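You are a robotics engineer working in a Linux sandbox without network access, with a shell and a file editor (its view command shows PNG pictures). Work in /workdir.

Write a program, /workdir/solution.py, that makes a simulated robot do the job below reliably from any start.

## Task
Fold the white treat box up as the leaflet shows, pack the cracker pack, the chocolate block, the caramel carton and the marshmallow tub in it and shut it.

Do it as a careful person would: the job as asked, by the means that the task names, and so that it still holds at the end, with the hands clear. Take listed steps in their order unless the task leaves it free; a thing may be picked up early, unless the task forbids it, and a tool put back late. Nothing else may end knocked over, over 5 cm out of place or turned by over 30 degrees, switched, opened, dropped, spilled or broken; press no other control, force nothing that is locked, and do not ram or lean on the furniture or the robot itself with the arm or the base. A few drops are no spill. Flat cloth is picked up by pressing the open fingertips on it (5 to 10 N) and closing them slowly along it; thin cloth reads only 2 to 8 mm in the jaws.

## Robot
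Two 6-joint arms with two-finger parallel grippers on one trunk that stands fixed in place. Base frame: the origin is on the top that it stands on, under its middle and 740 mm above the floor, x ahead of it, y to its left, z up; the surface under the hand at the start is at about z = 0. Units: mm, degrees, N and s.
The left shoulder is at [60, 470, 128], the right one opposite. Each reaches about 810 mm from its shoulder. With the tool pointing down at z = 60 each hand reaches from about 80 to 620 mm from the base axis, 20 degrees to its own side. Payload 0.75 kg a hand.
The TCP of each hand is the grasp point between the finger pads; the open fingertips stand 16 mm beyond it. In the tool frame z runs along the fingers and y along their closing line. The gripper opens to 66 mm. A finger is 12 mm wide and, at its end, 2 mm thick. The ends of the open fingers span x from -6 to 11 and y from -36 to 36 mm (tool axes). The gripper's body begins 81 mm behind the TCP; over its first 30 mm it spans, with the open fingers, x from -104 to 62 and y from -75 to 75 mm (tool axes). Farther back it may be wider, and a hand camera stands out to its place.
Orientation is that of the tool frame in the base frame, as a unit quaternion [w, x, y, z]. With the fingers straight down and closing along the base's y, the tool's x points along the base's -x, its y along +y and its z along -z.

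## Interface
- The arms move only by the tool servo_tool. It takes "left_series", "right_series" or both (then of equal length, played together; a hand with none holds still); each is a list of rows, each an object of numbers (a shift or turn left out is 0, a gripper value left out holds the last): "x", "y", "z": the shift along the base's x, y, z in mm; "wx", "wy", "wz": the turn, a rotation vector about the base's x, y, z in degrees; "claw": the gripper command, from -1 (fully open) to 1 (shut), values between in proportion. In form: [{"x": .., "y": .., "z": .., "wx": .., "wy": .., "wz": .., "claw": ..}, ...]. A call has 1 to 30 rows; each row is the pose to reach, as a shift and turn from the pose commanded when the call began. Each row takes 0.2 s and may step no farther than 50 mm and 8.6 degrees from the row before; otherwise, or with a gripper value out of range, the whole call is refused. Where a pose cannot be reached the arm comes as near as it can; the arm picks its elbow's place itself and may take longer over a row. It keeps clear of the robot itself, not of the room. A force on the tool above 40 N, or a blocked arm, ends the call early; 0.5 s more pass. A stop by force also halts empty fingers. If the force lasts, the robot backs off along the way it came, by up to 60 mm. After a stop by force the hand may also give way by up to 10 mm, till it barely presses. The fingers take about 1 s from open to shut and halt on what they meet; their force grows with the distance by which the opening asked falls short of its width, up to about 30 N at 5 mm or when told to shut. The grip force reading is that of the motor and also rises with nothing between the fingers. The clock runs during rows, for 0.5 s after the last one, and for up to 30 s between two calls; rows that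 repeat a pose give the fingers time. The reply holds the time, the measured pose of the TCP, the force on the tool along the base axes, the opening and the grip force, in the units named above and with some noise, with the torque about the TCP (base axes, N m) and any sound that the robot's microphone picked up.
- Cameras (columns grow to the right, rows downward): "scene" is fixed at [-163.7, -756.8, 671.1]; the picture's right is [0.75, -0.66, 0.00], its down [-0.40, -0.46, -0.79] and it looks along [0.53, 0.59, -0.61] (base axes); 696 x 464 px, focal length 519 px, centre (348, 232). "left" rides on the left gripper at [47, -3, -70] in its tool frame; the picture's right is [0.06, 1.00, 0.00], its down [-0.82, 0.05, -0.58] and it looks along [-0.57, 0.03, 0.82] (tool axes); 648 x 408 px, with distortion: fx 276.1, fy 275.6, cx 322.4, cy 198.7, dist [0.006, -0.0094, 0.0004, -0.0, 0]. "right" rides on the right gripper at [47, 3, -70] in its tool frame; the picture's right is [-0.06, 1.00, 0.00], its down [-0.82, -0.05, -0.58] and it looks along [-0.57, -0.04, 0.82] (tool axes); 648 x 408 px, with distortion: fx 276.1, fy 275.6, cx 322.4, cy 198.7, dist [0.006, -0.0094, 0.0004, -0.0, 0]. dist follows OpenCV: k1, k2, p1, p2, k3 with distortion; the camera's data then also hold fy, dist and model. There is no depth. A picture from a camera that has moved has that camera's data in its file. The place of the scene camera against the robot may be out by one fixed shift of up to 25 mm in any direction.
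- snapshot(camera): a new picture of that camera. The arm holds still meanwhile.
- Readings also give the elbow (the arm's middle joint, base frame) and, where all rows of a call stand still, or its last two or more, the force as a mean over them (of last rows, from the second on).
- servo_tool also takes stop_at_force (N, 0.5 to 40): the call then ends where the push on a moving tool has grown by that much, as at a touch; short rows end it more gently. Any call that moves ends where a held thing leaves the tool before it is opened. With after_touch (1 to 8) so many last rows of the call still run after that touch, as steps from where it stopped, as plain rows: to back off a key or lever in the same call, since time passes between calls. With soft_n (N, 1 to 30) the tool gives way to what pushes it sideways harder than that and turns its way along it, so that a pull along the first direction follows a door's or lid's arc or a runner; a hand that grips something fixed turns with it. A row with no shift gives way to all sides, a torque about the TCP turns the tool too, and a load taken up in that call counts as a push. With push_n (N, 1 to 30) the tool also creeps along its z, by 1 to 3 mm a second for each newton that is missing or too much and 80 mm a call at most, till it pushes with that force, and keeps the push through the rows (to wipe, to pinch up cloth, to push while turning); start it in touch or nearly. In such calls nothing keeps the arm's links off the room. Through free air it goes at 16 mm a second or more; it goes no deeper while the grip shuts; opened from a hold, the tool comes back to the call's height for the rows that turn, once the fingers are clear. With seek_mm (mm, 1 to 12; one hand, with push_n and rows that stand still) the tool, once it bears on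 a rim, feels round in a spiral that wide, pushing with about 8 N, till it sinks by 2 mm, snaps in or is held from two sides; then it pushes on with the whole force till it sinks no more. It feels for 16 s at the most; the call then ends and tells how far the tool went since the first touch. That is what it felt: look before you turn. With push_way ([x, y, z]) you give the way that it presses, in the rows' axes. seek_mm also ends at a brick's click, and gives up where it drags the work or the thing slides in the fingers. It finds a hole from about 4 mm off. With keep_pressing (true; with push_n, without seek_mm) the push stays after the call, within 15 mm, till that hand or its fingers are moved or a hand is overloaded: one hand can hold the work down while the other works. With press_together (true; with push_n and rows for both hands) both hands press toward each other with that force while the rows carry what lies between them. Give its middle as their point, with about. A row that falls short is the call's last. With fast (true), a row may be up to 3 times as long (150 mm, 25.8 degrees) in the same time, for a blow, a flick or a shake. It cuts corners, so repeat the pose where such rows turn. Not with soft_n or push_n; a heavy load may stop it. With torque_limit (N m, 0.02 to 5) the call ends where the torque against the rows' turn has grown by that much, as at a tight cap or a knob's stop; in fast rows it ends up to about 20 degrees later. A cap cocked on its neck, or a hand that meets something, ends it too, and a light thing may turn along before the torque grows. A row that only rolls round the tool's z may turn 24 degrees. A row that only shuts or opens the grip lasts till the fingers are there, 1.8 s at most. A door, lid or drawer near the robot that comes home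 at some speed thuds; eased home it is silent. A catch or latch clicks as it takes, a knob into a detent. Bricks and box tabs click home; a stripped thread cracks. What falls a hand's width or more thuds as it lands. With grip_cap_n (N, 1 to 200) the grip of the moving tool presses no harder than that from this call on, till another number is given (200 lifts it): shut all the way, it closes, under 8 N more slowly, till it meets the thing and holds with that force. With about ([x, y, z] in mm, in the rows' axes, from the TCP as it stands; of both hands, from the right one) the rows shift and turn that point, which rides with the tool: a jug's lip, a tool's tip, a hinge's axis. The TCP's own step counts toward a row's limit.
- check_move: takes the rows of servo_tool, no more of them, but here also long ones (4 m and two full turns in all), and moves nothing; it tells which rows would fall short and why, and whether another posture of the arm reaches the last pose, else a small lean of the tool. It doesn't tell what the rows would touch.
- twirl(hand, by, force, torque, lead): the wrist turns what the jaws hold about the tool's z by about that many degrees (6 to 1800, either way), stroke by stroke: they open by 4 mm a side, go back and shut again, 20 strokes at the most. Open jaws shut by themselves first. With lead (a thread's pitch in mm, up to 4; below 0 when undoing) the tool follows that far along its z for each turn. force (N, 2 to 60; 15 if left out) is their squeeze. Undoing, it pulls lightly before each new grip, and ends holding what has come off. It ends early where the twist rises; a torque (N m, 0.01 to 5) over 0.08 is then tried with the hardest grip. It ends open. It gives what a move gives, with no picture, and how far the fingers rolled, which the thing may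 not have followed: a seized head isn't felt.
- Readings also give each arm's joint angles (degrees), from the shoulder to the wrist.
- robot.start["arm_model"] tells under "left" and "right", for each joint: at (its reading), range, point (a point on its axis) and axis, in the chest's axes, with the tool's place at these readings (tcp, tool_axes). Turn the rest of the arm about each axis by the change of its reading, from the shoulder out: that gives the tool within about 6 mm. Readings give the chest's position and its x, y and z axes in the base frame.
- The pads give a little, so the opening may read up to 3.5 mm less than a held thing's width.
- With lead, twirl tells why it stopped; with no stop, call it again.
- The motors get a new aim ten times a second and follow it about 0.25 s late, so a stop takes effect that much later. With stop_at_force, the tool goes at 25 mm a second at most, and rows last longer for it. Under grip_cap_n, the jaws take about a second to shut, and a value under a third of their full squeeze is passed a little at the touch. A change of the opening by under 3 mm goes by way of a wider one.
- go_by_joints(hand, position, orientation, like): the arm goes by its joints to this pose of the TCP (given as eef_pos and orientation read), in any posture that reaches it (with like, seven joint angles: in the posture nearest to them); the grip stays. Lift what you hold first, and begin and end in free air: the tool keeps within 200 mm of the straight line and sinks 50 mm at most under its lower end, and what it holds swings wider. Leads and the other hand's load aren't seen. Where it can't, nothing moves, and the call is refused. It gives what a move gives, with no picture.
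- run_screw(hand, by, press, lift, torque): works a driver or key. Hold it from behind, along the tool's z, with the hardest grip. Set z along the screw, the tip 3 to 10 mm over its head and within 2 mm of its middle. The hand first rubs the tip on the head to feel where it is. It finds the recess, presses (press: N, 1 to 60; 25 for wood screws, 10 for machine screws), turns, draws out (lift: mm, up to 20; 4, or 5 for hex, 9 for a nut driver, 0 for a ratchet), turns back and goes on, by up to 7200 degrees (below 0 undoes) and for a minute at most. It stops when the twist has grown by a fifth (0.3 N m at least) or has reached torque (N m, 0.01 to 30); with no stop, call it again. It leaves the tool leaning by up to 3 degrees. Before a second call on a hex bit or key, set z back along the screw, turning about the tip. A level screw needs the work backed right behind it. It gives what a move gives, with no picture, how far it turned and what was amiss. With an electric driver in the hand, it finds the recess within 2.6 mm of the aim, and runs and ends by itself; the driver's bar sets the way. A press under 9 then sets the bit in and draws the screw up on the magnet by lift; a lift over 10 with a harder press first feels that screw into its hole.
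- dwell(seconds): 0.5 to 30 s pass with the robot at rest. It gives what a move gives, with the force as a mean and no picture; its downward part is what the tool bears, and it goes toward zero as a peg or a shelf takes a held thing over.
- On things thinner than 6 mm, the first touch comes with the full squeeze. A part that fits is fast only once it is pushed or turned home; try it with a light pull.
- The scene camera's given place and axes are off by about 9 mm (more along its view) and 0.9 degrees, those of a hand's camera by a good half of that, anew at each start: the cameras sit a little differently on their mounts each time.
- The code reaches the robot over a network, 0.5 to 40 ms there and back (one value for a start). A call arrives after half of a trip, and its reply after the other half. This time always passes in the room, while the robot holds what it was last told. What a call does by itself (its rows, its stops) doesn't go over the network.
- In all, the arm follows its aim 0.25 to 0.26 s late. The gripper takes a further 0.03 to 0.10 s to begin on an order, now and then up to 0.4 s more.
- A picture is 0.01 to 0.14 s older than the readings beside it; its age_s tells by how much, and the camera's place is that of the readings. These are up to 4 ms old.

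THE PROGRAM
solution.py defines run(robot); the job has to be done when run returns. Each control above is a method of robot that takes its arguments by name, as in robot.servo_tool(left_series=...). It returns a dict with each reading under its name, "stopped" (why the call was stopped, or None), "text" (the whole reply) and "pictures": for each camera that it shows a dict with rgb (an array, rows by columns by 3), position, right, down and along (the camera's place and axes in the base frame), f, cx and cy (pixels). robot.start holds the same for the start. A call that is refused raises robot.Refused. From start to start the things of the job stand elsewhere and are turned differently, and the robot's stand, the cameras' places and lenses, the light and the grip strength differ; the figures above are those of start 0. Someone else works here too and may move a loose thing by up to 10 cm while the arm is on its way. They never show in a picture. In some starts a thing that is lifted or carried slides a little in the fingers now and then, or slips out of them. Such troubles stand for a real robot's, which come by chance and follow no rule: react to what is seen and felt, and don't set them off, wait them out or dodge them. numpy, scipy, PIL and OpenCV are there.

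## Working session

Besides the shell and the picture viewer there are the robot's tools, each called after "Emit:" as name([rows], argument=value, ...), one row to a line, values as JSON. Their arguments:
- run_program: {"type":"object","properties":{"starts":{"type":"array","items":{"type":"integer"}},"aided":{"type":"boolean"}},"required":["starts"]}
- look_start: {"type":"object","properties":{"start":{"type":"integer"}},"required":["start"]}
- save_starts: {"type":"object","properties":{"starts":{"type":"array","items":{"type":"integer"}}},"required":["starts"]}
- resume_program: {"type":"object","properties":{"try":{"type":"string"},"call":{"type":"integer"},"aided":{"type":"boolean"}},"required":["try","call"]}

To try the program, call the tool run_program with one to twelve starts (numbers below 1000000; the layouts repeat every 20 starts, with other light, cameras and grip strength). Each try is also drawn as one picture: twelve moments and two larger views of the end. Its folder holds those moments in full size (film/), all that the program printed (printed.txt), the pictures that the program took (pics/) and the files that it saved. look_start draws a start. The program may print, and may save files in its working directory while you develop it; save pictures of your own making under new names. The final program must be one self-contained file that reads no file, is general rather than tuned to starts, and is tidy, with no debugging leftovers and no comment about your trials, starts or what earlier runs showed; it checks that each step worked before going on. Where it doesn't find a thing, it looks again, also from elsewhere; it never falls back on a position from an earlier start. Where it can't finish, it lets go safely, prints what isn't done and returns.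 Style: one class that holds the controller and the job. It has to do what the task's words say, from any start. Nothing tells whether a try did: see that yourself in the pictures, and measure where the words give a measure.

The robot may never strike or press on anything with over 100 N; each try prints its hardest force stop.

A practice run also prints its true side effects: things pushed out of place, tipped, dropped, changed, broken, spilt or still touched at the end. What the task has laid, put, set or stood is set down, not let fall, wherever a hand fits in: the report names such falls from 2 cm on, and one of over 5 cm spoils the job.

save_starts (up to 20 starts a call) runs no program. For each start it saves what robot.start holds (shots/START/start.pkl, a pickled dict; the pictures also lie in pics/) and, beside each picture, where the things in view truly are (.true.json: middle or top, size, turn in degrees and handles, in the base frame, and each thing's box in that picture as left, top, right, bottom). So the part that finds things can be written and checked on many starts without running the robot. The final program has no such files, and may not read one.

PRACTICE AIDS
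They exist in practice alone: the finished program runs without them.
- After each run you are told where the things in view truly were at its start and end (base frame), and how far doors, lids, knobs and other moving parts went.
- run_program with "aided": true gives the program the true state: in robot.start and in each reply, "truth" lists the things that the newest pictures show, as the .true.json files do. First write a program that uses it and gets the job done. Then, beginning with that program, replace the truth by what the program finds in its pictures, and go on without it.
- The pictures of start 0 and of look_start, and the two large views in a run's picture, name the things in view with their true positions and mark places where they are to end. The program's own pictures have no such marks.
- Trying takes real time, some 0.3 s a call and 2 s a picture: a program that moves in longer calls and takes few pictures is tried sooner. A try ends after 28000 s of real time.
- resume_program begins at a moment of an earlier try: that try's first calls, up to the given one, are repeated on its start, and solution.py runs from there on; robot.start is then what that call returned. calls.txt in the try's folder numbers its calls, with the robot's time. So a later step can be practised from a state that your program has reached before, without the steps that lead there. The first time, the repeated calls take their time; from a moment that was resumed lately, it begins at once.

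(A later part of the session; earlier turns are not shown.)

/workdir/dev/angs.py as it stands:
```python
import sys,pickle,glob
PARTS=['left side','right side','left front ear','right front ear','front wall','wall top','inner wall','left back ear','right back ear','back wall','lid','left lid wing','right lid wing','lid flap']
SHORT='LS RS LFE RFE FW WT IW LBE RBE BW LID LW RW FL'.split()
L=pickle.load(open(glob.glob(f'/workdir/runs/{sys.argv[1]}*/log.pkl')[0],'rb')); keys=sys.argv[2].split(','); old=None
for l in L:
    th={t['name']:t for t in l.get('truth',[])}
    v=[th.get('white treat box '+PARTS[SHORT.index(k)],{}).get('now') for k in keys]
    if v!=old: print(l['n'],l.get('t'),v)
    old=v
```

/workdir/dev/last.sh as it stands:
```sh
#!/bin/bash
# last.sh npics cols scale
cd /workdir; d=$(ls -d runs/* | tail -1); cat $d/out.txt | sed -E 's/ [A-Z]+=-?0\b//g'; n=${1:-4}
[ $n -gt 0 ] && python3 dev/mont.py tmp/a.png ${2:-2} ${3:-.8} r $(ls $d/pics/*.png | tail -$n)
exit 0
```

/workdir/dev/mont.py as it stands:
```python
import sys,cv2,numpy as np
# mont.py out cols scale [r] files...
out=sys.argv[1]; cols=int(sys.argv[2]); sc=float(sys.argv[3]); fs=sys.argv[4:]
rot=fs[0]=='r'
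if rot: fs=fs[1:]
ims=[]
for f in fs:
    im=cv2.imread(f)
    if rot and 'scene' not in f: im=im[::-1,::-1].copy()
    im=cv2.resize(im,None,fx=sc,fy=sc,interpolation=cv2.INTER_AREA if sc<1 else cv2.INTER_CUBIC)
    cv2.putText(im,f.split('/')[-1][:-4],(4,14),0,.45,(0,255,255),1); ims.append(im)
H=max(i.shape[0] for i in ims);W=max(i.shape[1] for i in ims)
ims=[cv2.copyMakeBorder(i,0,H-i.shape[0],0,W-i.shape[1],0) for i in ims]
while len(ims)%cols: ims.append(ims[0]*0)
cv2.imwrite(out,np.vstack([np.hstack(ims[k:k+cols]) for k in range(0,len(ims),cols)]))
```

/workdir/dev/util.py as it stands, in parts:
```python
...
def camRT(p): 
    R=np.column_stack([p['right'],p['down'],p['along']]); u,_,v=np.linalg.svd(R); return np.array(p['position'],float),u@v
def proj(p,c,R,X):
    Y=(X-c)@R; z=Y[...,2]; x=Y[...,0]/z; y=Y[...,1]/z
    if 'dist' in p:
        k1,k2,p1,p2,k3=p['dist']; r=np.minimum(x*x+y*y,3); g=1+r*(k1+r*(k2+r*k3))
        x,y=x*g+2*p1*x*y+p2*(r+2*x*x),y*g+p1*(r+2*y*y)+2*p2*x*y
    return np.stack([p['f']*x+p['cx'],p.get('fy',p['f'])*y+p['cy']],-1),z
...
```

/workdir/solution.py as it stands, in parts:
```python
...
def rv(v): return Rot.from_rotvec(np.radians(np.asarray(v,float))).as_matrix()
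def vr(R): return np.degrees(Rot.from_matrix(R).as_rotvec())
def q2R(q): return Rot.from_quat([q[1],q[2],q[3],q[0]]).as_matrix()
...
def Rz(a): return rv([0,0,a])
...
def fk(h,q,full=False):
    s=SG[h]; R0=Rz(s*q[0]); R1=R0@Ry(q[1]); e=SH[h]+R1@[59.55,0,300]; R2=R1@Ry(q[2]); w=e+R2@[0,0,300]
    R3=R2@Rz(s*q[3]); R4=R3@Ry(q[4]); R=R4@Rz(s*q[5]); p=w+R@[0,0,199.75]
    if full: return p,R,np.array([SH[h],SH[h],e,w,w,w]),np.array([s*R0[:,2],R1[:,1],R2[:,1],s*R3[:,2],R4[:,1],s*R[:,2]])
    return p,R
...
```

Emit:
resume_program(try="045_start10", call=320, aided=true)

```text
start 10: the program ran to its end; ended at 686 s after 17 calls; force stops 0; side effects: none; picture: runs/047_start10/film.png
truly, at the start (base frame, mm): white treat box middle [231.0, -58.0, 2.0], turned 179.0 degrees; cracker pack middle [262.0, 212.0, 15.0], turned -36.0 degrees; white treat box inside top [231.0, -59.0, 3.0], turned 179.0 degrees; chocolate block middle [365.0, 211.0, 10.0], turned -32.0 degrees; caramel carton middle [356.0, 350.0, 15.0], turned -102.0 degrees; marshmallow tub middle [55.0, 145.0, 18.0], turned 95.0 degrees; white treat box lid flap middle [228.0, -405.0, 2.0], turned to 0.0 degrees (shut 90.0, open 0.0); white treat box left lid wing middle [335.0, -298.0, 2.0], turned to 0.0 degrees (shut 90.0, open 0.0); coconut collar middle [350.0, 440.0, 15.0], turned -90.0 degrees; top shoot middle [460.0, 477.0, 29.0], turned -90.0 degrees; large trunk ring middle [375.0, 545.0, 8.0], turned -90.0 degrees; white treat box lid middle [229.0, -294.0, 2.0], turned to 0.0 degrees (shut 90.0, open 0.0); small coconut middle [460.0, 529.0, 21.0], turned -90.0 degrees; medium trunk ring middle [290.0, 545.0, 8.0], turned -90.0 degrees; palm crown middle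 [230.0, 440.0, 13.0], turned -90.0 degrees; small coconut middle [460.0, 581.0, 21.0], turned -90.0 degrees
truly, at the end (base frame, mm): white treat box middle [283.0, 120.0, 2.0], turned -176.0 degrees; cracker pack middle [259.0, 256.0, 15.0], turned -2.0 degrees; white treat box inside top [283.0, 119.0, 3.0], turned -176.0 degrees; chocolate block middle [376.0, 251.0, 10.0], turned -24.0 degrees; caramel carton middle [356.0, 350.0, 15.0], turned -102.0 degrees; marshmallow tub middle [55.0, 145.0, 18.0], turned 95.0 degrees; white treat box back wall middle [289.0, 24.0, 26.0], turned to 89.3 degrees (shut 90.0, open 0.0); white treat box wall top middle [277.0, 214.0, 50.0], turned to 83.1 degrees (shut 90.0, open 0.0); white treat box inner wall middle [277.0, 210.0, 27.0], turned to 96.0 degrees (shut 90.0, open 0.0); white treat box front wall middle [277.0, 217.0, 26.0], turned to 89.4 degrees (shut 90.0, open 0.0); white treat box lid flap middle [277.0, 206.0, 23.0], turned to 87.3 degrees (shut 90.0, open 0.0); white treat box lid middle [283.0, 115.0, 46.0], turned to 92.8 degrees (shut 90.0, open 0.0); white treat box right lid wing middle [196.0, 112.0, 27.0], turned to 89.5 degrees (shut 90.0, open 0.0); white treat box left side middle [374.0, 126.0, 26.0], turned to 89.5 degrees (shut 90.0, open 0.0); white treat box right side middle [191.0, 115.0, 26.0], turned to 89.4 degrees (shut 90.0, open 0.0); palm crown middle [230.0, 440.0, 13.0], turned -90.0 degrees
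truly, parts that move: white treat box lid flap turns from 90 (shut) to 0 (open) degrees: 0 at the start, 0 to 145.1 on the way, 87.3 at the end; white treat box left lid wing turns from 90 (shut) to 0 (open) degrees: 0 at the start, 0 to 92.7 on the way, 92.6 at the end; white treat box lid turns from 90 (shut) to 0 (open) degrees: 0 at the start, -2 to 92.8 on the way, 92.8 at the end; white treat box wall top turns from 90 (shut) to 0 (open) degrees: 83.1 at the start, 83.1 to 83.1 on the way, 83.1 at the end; white treat box inner wall turns from 90 (shut) to 0 (open) degrees: 96 at the start, 96 to 96 on the way, 96 at the end; white treat box right lid wing turns from 90 (shut) to 0 (open) degrees: 94 at the start, 89.1 to 94 on the way, 89.5 at the end; white treat box right side turns from 90 (shut) to 0 (open) degrees: 89.3 at the start, 89.2 to 89.4 on the way, 89.4 at the end; white treat box left side turns from 90 (shut) to 0 (open) degrees: 88.8 at the start, 88.8 to 89.5 on the way, 89.5 at the end
```

```bash
cd /workdir/dev; ./last.sh 3 3 .7;  python3 angs.py 047 BW,LID,FL,LW,RW
```

```text
321 R [-3.4 -1. 81.9] off [ -3.3 1.6 -10. ] F[ 7 12 0] w4.4 g0 | box [281, 114, 2] -178 t0 LS=89 RS=89 WT=83 IW=96 RBE=90 BW=90 LID=72 LW=93 RW=90 FL=72  
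323 L [ 0.5 66.9 105.3] off [ 0.5 -0.3 -2.6] F[ 3 -6 0] w53.3 g0 | box [281, 114, 2] -178 t0   
324 R [ -1.5 -104.3 33.5] off [-2. -1.1 -1.5] F[-4 -6 1] w66.0 g0 | box [280, 113, 2] -178 t0 LBE=90 BW=88  
325 L [-0.8 67.3 94.5] off [-1.4 -1.1 -2.2] F[ 3 -2 3] w50.1 g0 R [ -2.1 -102.3 35.3] off [-2.7 0.8 0.3] F[-4 -6 0] w66.0 g0 | box [280, 113, 2] -178 t0 FL=75  
326 L [-0.1 64.2 92.9] off [-1. -1.2 -2. ] F[1 0 1] w45.0 g0 R [ -2.8 -100.4 37.3] off [-2.6 2.7 2.3] F[-3 -6 0] w66.0 g0 | box [280, 113, 2] -178 t0 BW=90 FL=91  
327 L [-0.5 57.8 96. ] off [-1.6 -3.2 2. ] F[0 2 2] w39.9 g1 R [ -4.4 -100.7 37.7] off [-2.8 3.4 2.7] F[-3 -8 -1] w66.0 g0 | box [281, 114, 2] -177 t0 FL=110  
328 snap left box [281, 114, 2] -177 t0 FW=89
329 L [-0.7 63.7 69.8] off [ 0.1 -2.5 1.1] F[ 2 -1 -1] w39.9 g1 | box [283, 114, 1] -177 t0 LID=80  
330 snap left box [283, 114, 2] -177 t0 
331 L [-0.1 77.2 50.8] off [-0.9 1.1 -2.5] F[-1 2 7] w59.1 g0 R [ -6.5 -115.1 33. ] off [-0.1 -0.3 -2. ] F[ 2 2 -2] w66.0 g0 | box [283, 121, 2] -176 t0 LID=93 FL=87  
332 L [ -0.7 76.8 147.4] off [-0.9 0. -4.4] F[ 0 -1 -4] w59.7 g0 R [ -6.8 -154.9 55.2] off [ 0.8 1.6 -4.8] F[ 3 5 -3] w66.0 g0 | box [283, 120, 2] -176 t0   
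337 snap left box [283, 120, 2] -176 t0 
320 611.1 [90.5, 62.7, 72.3, 92.7, 89.5]
321 612.6 [90.5, 72.3, 72.2, 92.7, 89.5]
322 617.4 [90.5, 72.1, 72.2, 92.7, 89.5]
323 619.2 [90.5, 72.0, 72.2, 92.7, 89.5]
324 623.6 [87.7, 70.7, 72.2, 92.7, 89.5]
325 626.1 [89.7, 71.1, 75.3, 92.7, 89.5]
326 627.5 [90.1, 71.3, 90.9, 92.7, 89.5]
327 629.4 [89.3, 70.8, 109.6, 92.7, 89.5]
329 631.4 [89.7, 79.6, 109.1, 92.7, 89.5]
331 635.6 [89.4, 92.7, 87.4, 92.6, 89.5]
332 636.9 [89.3, 92.8, 87.3, 92.6, 89.5]
```

View /workdir/tmp/a.png

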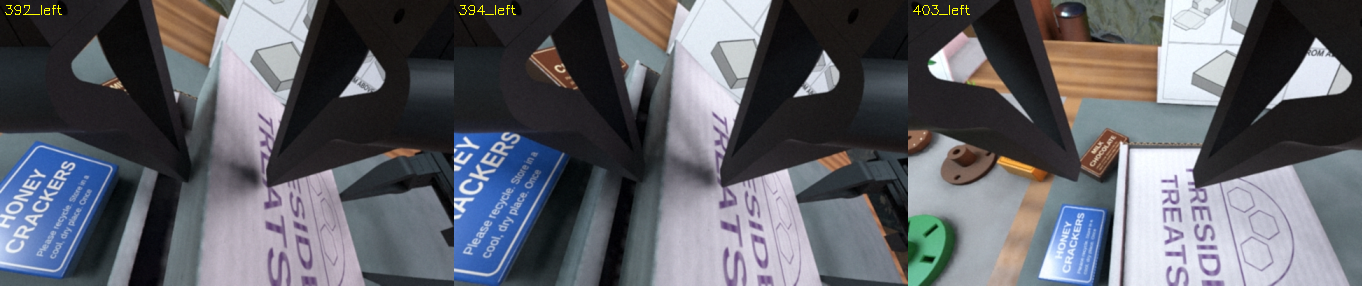

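```bash
cd /workdir/dev; cat cal1.py cal3.py lay.py; python3 mont.py ../tmp/a.png 5 .48 r $(for i in $(seq 0 19); do echo ../shots/$i/pics/000_left.png; done)
```

```text
from util import *
from scipy.optimize import least_squares
from scipy.ndimage import map_coordinates
import sys
HALF=[(0,197.5),(32.5,197.5),(34,200.3),(65,200.3),(66.5,197.5),(86,197.5),(88.5,151.3),(88.5,146),(91.5,146),(91.5,94.5),(94,94.5),(94,153),(126,153),(137,132.5),(137.5,94),(139.5,94),(139.5,-94),(137.5,-94),(137.5,-128.5),(128,-148.5),(94.5,-148.5),(94.5,-94),(91.5,-94),(91.5,-146),(89,-146),(89,-150),(102,-156),(113,-166),(121,-178),(127,-194),(127,-305.5),(89,-321),(89,-328.5),(82.5,-328.5),(71,-368),(0,-368)]
SLOT=0
try: HALF,SLOT=pickle.load(open('outline.pkl','rb'))
except Exception: pass
def samples(ds=4):
    P=[];N=[];I=[]
    for li,poly in enumerate((HALF,SLOT[::-1])):
        for k,(a,b) in enumerate(zip(np.array(poly[:-1],float),np.array(poly[1:],float))):
            l=np.linalg.norm(b-a)
            if l<4: continue
            n=max(1,int(l/ds)); t=(b-a)/l
            for f in (np.arange(n)+.5)/n:
                for s in (1,-1):
                    P.append([*((a+(b-a)*f)*[s,1]),3]); N.append([-t[1]*s,t[0],0]); I.append((li,k,f))
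    return np.array(P),np.array(N),np.array(I)
P0,N,I=samples()
def fit(p,c,R,mask):
    g=cv2.GaussianBlur(p['rgb'].min(2).astype('f4'),(0,0),.7)
    def geo(c,R):
        P=P0.copy(); face=((c-P)*N).sum(1)
        uv,z=proj(p,c,R,P); T=np.cross(N,[0,0,1]); t=proj(p,c,R,P+T)[0]-uv; n=np.stack([-t[:,1],t[:,0]],1); n/=np.linalg.norm(n,axis=1)[:,None]
        n*=np.sign(((proj(p,c,R,P+N*.5)[0]-uv)*n).sum(1))[:,None]
        v=(z>20)&(uv[:,0]>4)&(uv[:,0]<643)&(uv[:,1]>4)&(uv[:,1]<403); return P,uv,n,v,face/c[2]
    gb=cv2.GaussianBlur(g,(0,0),2.5); gy,gx=np.gradient(gb); m=cv2.dilate(mask.astype('u1'),np.ones((9,9)))>0; gx[m]=0; gy[m]=0
    best=(-1e9,)
    for rz in range(-6,7,2):
        P,uv,n,v,_=geo(c,R@Rz(rz))
        for rx in np.arange(-8,8.1,.8):
            for ry in np.arange(-8,8.1,.8):
                R2=R@rv([rx,ry,rz]); u=proj(p,c,R2,P[v][::3])[0].round().astype(int); w=(u[:,0]>=0)&(u[:,0]<648)&(u[:,1]>=0)&(u[:,1]<408); u=u[w]; nn=n[v][::3][w]
                sc=np.clip(-(gx[u[:,1],u[:,0]]*nn[:,0]+gy[u[:,1],u[:,0]]*nn[:,1]),0,6).sum()
                if sc>best[0]: best=(sc,R2)
    R=best[1]; c0=c
    for rad in (14,10,7,4,3,2,2):
        P,uv,n,v,face=geo(c,R); s=np.arange(-rad-1,rad+1.01,.25)
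        if rad<4: v&=face<.15
        q=uv[v,None]+n[v,None]*s[:,None]; pr=map_coordinates(g,[q[...,1],q[...,0]],order=1,mode='nearest'); mk=map_coordinates(mask.astype('f4'),[q[...,1],q[...,0]],order=0,cval=1)
        d=(pr[:,:-8]-pr[:,8:])*(1-mk[:,4:-4]); k=(d*np.exp(-.3*(s[4:-4]/rad)**2)).argmax(1); good=d[np.arange(len(k)),k]>12
        tg=(uv[v]+n[v]*s[4:-4][k][:,None])[good]; PP=P[v][good]; nn=n[v][good]
        f=lambda x:np.r_[((proj(p,c+x[:3],R@rv(x[3:]),PP)[0]-tg)*nn).sum(1),(c+x[:3]-c0)/30]
        r=least_squares(f,np.zeros(6),loss='cauchy',f_scale=rad/4); c=c+r.x[:3]; R=R@rv(r.x[3:])
    return c,R,dict(res=r.fun[:-3],n=good.sum(),I=I[v][good],tg=tg,nn=nn,P=PP,N=N[v][good],H=r.jac.T@r.jac)
if __name__=='__main__':
  out=[]
  for st in (10,30,11):
    L=pickle.load(open(f'../runs/003_start{st}/log.pkl','rb')); t,Rb=flatpose(sum([l['truth'] for l in L],[]))
    for h in ('right','left'):
        S=[(L[i-1],l['pictures'][h]) for i,l in enumerate(L) if l['tag']=='snap' and h in l['pictures']]
        mask=cv2.dilate((np.max([p['rgb'].max(2) for _,p in S],0)<95).astype('u1'),np.ones((7,7)))>0
        for m,p in S:
            c0,R0=camRT(p); c,R,o=fit(p,(c0-t)@Rb,Rb.T@R0,mask); cw=Rb@c+t; Rw=Rb@R
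            tcp=np.array(m[h+'_eef_pos']); tt=cw+Rw@R0.T@(tcp-c0)
            if st==10: print(st,h,o['n'],np.median(abs(o['res'])).round(2),'dtcp',tt-tcp,'dR',vr(Rw@R0.T),np.delete(m[h+'_joint angles'],2).round())
            out.append(dict(st=st,h=h,m={k:v for k,v in m.items() if k!='truth'},p=p,c=c,R=R,t=t,Rb=Rb,o=o,mask=mask))
  pickle.dump(out,open('cal.pkl','wb'))
from cal1 import *
D=pickle.load(open('cal.pkl','rb'))
def grav(h,q):
    p,R,P,A=fk(h,q,True); pts=[(P[1]+P[2])/2,(P[2]+P[3])/2,P[3]+R[:,2]*80]; ms=[.8,.74,.9]; out=np.zeros(6)
    for j in range(6):
        for k,first in enumerate((1,3,5)):
            if j<=first: out[j]+=A[j]@np.cross(pts[k]-P[j],[0,0,-9.81e-3*ms[k]])
    return out
for mode in (0,1,2):
 print('mode',mode)
 for st in (10,30,11):
  for h in ('right','left'):
    S=[d for d in D if d['st']==st and d['h']==h and d['o']['n']>150]
    for d in S:
        m=d['m']; p=np.array(m[h+'_eef_pos']); R=q2R(m[h+'_orientation']); d['q']=np.delete(m[h+'_joint angles'],2); c0,R0=camRT(d['p']); d['mt']=(R.T@(c0-p),R.T@R0); d['g']=grav(h,d['q'])
        d['e']=(ik(h,*m['aim'][h])-d['q']+180)%360-180
    mc=np.mean([d['mt'][0] for d in S],0); mR=Rot.from_matrix([d['mt'][1] for d in S]).mean().as_matrix()
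    def pred(x,d):
        dq=x[:6].copy()
        if mode>0: dq[[1,2,3,4]]+=x[12:16]*d['g'][[1,2,3,4]]
        if mode>1: dq+=x[16:22]*np.clip(d['e']+d['g']*[0,.1,.1,0,0,0],-.3,.3)/.3
        p0,R0=fk(h,d['q']); p,R=fk(h,d['q']+dq); c0,C0=camRT(d['p']); T=R@R0.T
        c=p+T@(c0-p0)+R@x[6:9]; C=T@C0@rv(x[9:12]); Rb=d['Rb']@Rz(x[24]); return (c-d['t']-[x[22],x[23],0])@Rb,Rb.T@C
    def f(x):
        r=[]
        for d in S:
            c,C=pred(x,d); r.append(np.linalg.cholesky(d['o']['H']).T@np.r_[c-d['c'],vr(d['R'].T@C)]/np.sqrt(d['o']['n']))
        return np.r_[np.concatenate(r),x/30,x[22:]]
    r=least_squares(f,np.zeros(25),loss='soft_l1',f_scale=.3); x=r.x
    e=[]
    for d in S:
        c,C=pred(x,d); tip=mR.T@([0,0,16]-mc); e.append(c+C@tip-d['c']-d['R']@tip)
    print(st,h[0],len(S),'px',np.median(np.linalg.norm(r.fun[:-28].reshape(-1,6),axis=1)).round(2),'tip',np.median(np.abs(e),0),'dq',x[:6],'mt',x[6:9].round(1),x[9:12].round(1),x[12:16] if mode else '',x[16:22] if mode>1 else '')
from util import *
H=np.array([(0,197.3),(85.7,197.3),(88.4,151.3),(94.4,153),(127.4,153),(137.2,133),(139.3,94),(139.3,-94),(137.3,-128.5),(127.6,-148.5),(94.4,-148.5),(94,-152),(111,-166.5),(127,-194),(127,-305.7),(87.7,-321.5),(82.5,-328.3),(71,-368.2),(0,-368.2)])
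O=np.vstack([H,H[::-1]*[-1,1]]); ims=[]
for st in range(20):
    T=sum([json.load(open(f))['things'] for f in glob.glob(f'/workdir/shots/{st}/pics/*.true.json')],[]); th={t['name']:t for t in T}
    s=.24; im=np.full((185,350,3),255,'u1'); P=lambda X:np.int32(np.c_[(680-np.array(X)[:,1])*s,(680-np.array(X)[:,0])*s])
    t,R=flatpose(T); cv2.fillPoly(im,[P(O@R[:2,:2].T+t[:2])],(190,190,190))
    for n,k in th.items():
        if 'treat box' in n and 'leaflet' not in n or 'size' not in k or 'centre' not in k: continue
        a,b=np.array(k['size'][:2])/2; X=np.array([[a,b],[a,-b],[-a,-b],[-a,b]])@Rz(k.get('yaw',0))[:2,:2].T+k['centre'][:2]
        c={'cracker pack':(255,0,0),'chocolate block':(0,50,100),'caramel carton':(0,150,255),'marshmallow tub':(200,100,255)}.get(n)
        if c: cv2.fillPoly(im,[P(X)],c)
        else: cv2.polylines(im,[P(X)],True,(0,140,0))
    for c,r in (((0,0),45),((60,470),100),((60,-470),100)): cv2.circle(im,tuple(map(int,P([c])[0])),int(r*s),(0,0,0))
    cv2.putText(im,'%d (%.0f,%.0f)'%(st,*t[:2]),(230,14),0,.42,(0,0,255)); im[-1]=0; im[:,-1]=0; ims.append(im)
cv2.imwrite('/workdir/tmp/lay.png',np.vstack([np.hstack(ims[k:k+4]) for k in range(0,20,4)]))
```

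View /workdir/tmp/lay.png

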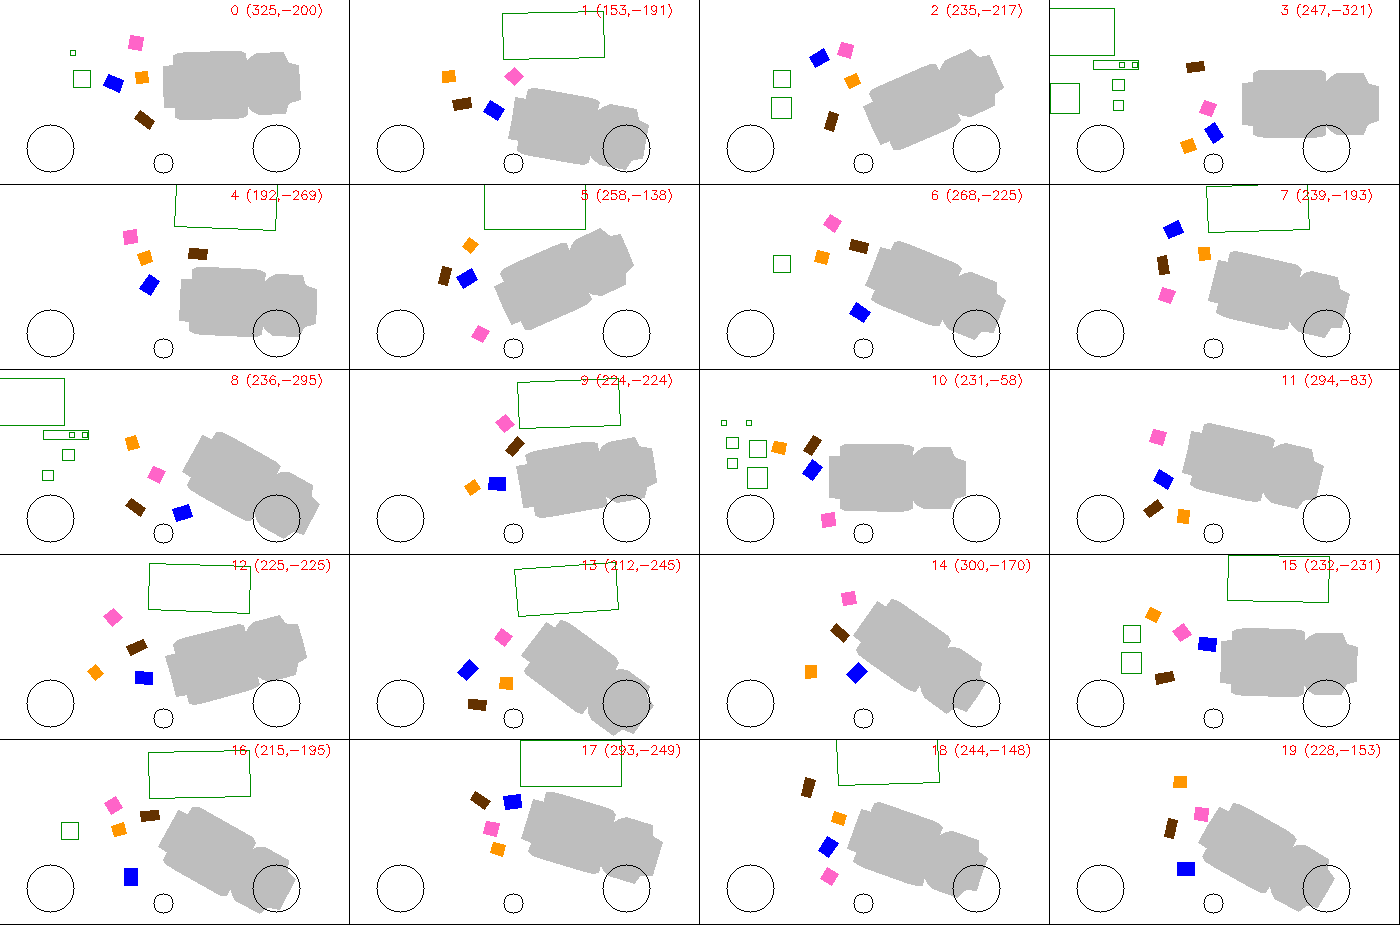

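View /workdir/tmp/a.png

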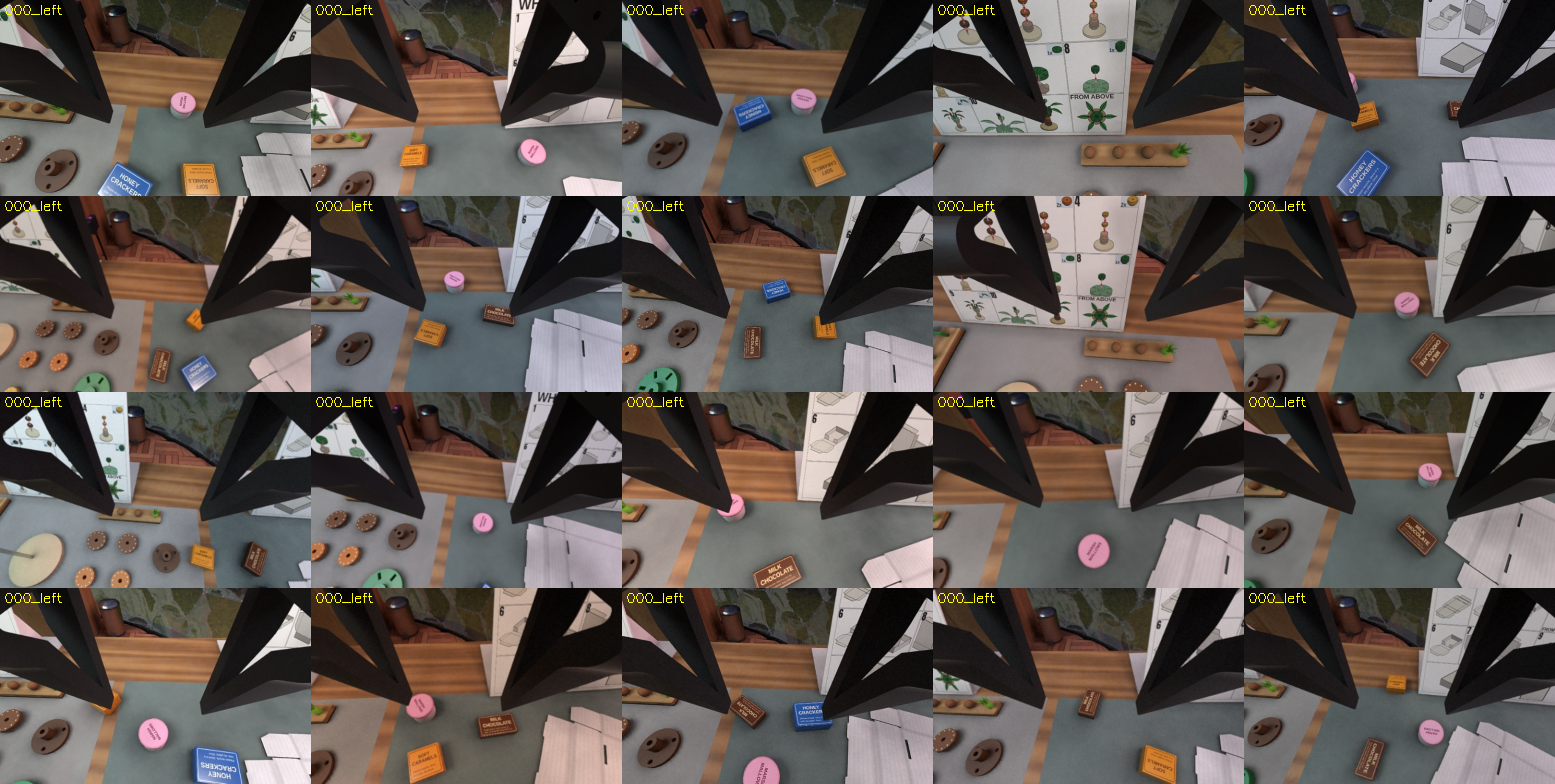

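```bash
cd /workdir/dev; sed -n '/^def run/,$p' ../runs/003_start10/solution.py; cat > cal6.py <<'E'
from cal1 import *
D=pickle.load(open('cal.pkl','rb')); ims=[]
print({k:v for k,v in D[0]['p'].items() if k!='rgb'})
for st in (10,30,11):
  for h in ('right','left'):
    S=[d for d in D if d['st']==st and d['h']==h and d['o']['n']>150]
    for d in S:
        m=d['m']; p=np.array(m[h+'_eef_pos']); R=q2R(m[h+'_orientation']); d['q']=np.delete(m[h+'_joint angles'],2); c0,R0=camRT(d['p']); d['mt']=(R.T@(c0-p),R.T@R0)
    mc=np.mean([d['mt'][0] for d in S],0); mR=Rot.from_matrix([d['mt'][1] for d in S]).mean().as_matrix()
    def pred(x,d):
        p0,R0=fk(h,d['q']); p,R=fk(h,d['q']+x[:6]); c0,C0=camRT(d['p']); T=R@R0.T
        c=p+T@(c0-p0)+R@x[6:9]; C=T@C0@rv(x[9:12]); Rb=d['Rb']@Rz(x[14]); return (c-d['t']-[x[12],x[13],0])@Rb,Rb.T@C
    def f(x):
        r=[]
        for d in S:
            c,C=pred(x,d); r.append(np.linalg.cholesky(d['o']['H']).T@np.r_[c-d['c'],vr(d['R'].T@C)]/np.sqrt(d['o']['n']))
        return np.r_[np.concatenate(r),x/[10,10,10,10,10,10,25,25,25,6,6,6,100,100,100]]
    r=least_squares(f,np.zeros(15),loss='soft_l1',f_scale=.3); x=r.x
    print(st,h[0],len(S),'px',np.median(np.linalg.norm(r.fun[:-15].reshape(-1,6),axis=1)).round(2),mc,'dq',x[:6],'mt',x[6:9].round(1),x[9:12].round(1),x[12:])
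    im=np.max([d['p']['rgb'] for d in S],0); im=cv2.resize(im,None,fx=4,fy=4,interpolation=cv2.INTER_CUBIC)
    for sy in (-1,1):
        uv=proj(S[0]['p'],mc+x[6:9],mR@rv(x[9:12]),np.array([[sx*6,sy*33,16.] for sx in (-1,1)]))[0]*4+1.5
        for u in uv: cv2.circle(im,tuple(map(int,u)),4,(0,0,255),-1)
        u=uv.mean(0).astype(int); ims.append(im[u[1]-130:u[1]+130,u[0]-110:u[0]+110])
cv2.imwrite('../tmp/a.png',np.vstack([np.hstack(ims[:6]),np.hstack(ims[6:])]))
E
python3 cal6.py
```

```text
def run(robot):
    b=B(robot); A=np.array; rng=np.random.default_rng(0)
    try:
        c=A([t for t in robot.start['truth'] if t['name']=='white treat box'][0]['centre'])
        b.move(left=(A([300,330,260.]),DOWN),right=(A([300,-330,260.]),DOWN))
        for h in ('right','left'):
            n=0
            while n<26:
                yaw=-SG[h]*-1*rng.uniform(-40,170); R=rv(A([*rng.uniform(-35,35,2),0]))@Rz(yaw)@DOWN
                look=R@A([-.25,0,.97]); d=rng.uniform(170,300)
                if look[2]>-.7: continue
                cam=c+A([*rng.uniform(-70,70,2),0])-look*d; p=cam-R@[47,0,-70]
                if p[2]<90 or not ok(h,p,R) or not 150<p[0]<330 or not 150<(p-R[:,2]*200)[0]<360: continue
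                b.move(**{h:(p,R)},hold=1); b.snap(h); n+=1
            b.move(**{h:(A([300,-330*SG[h],260.]),DOWN)})
    finally: b.save()
{'position': array([ 285.7, -279.1,  257. ]), 'right': array([-0.99,  0.1 ,  0.09]), 'down': array([0.13, 0.61, 0.78]), 'along': array([ 0.02,  0.78, -0.62]), 'f': 276.1, 'cx': 322.4, 'cy': 198.7, 'fy': 275.6, 'dist': array([ 0.01, -0.01,  0.  , -0.  ,  0.  ]), 'model': 'radial', 'age_s': 0.025}
10 r 15 px 0.15 [ 47.63   2.72 -70.39] dq [-0.27 -0.51  0.64  1.74 -0.52 -3.36] mt [-4.5 -3.8 -2.3] [ 0.2  0.6 -0.5] [-3.03  1.53  0.37]
10 l 23 px 0.27 [ 47.72  -2.6  -70.17] dq [-0.26 -0.09  0.01  0.73  0.73  0.73] mt [ 0.3  0.5 -4.5] [ 0.2  0.1 -0.2] [-2.98  0.39 -0.18]
30 r 21 px 0.34 [ 47.38   2.57 -70.37] dq [-0.26 -0.58  0.76  1.77 -0.58 -3.25] mt [ 3.8 -1.3  3.2] [-0.   0.7 -0.6] [-2.94  1.54  0.46]
30 l 23 px 0.3 [ 47.74  -2.9  -70.12] dq [-0.27 -0.01 -0.04  0.79  0.72  1.14] mt [ 4.5 -2.3  0. ] [ 0.5 -0.3 -0.6] [-3.02  0.14 -0.06]
11 r 23 px 0.15 [ 47.37   3.04 -70.5 ] dq [-0.08  0.03  0.04 -0.68  0.82  1.39] mt [-2.2  2.3 -1.7] [ 0.5 -0.7  0.1] [-2.22 -1.67 -0.3 ]
11 l 25 px 0.28 [ 46.85  -2.65 -69.72] dq [-0.13  0.08  0.43  2.39 -2.78  0.51] mt [-1.  -1.  -6.4] [-0.1  0.5  0. ] [ 1.28 -6.12 -0.92]
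```

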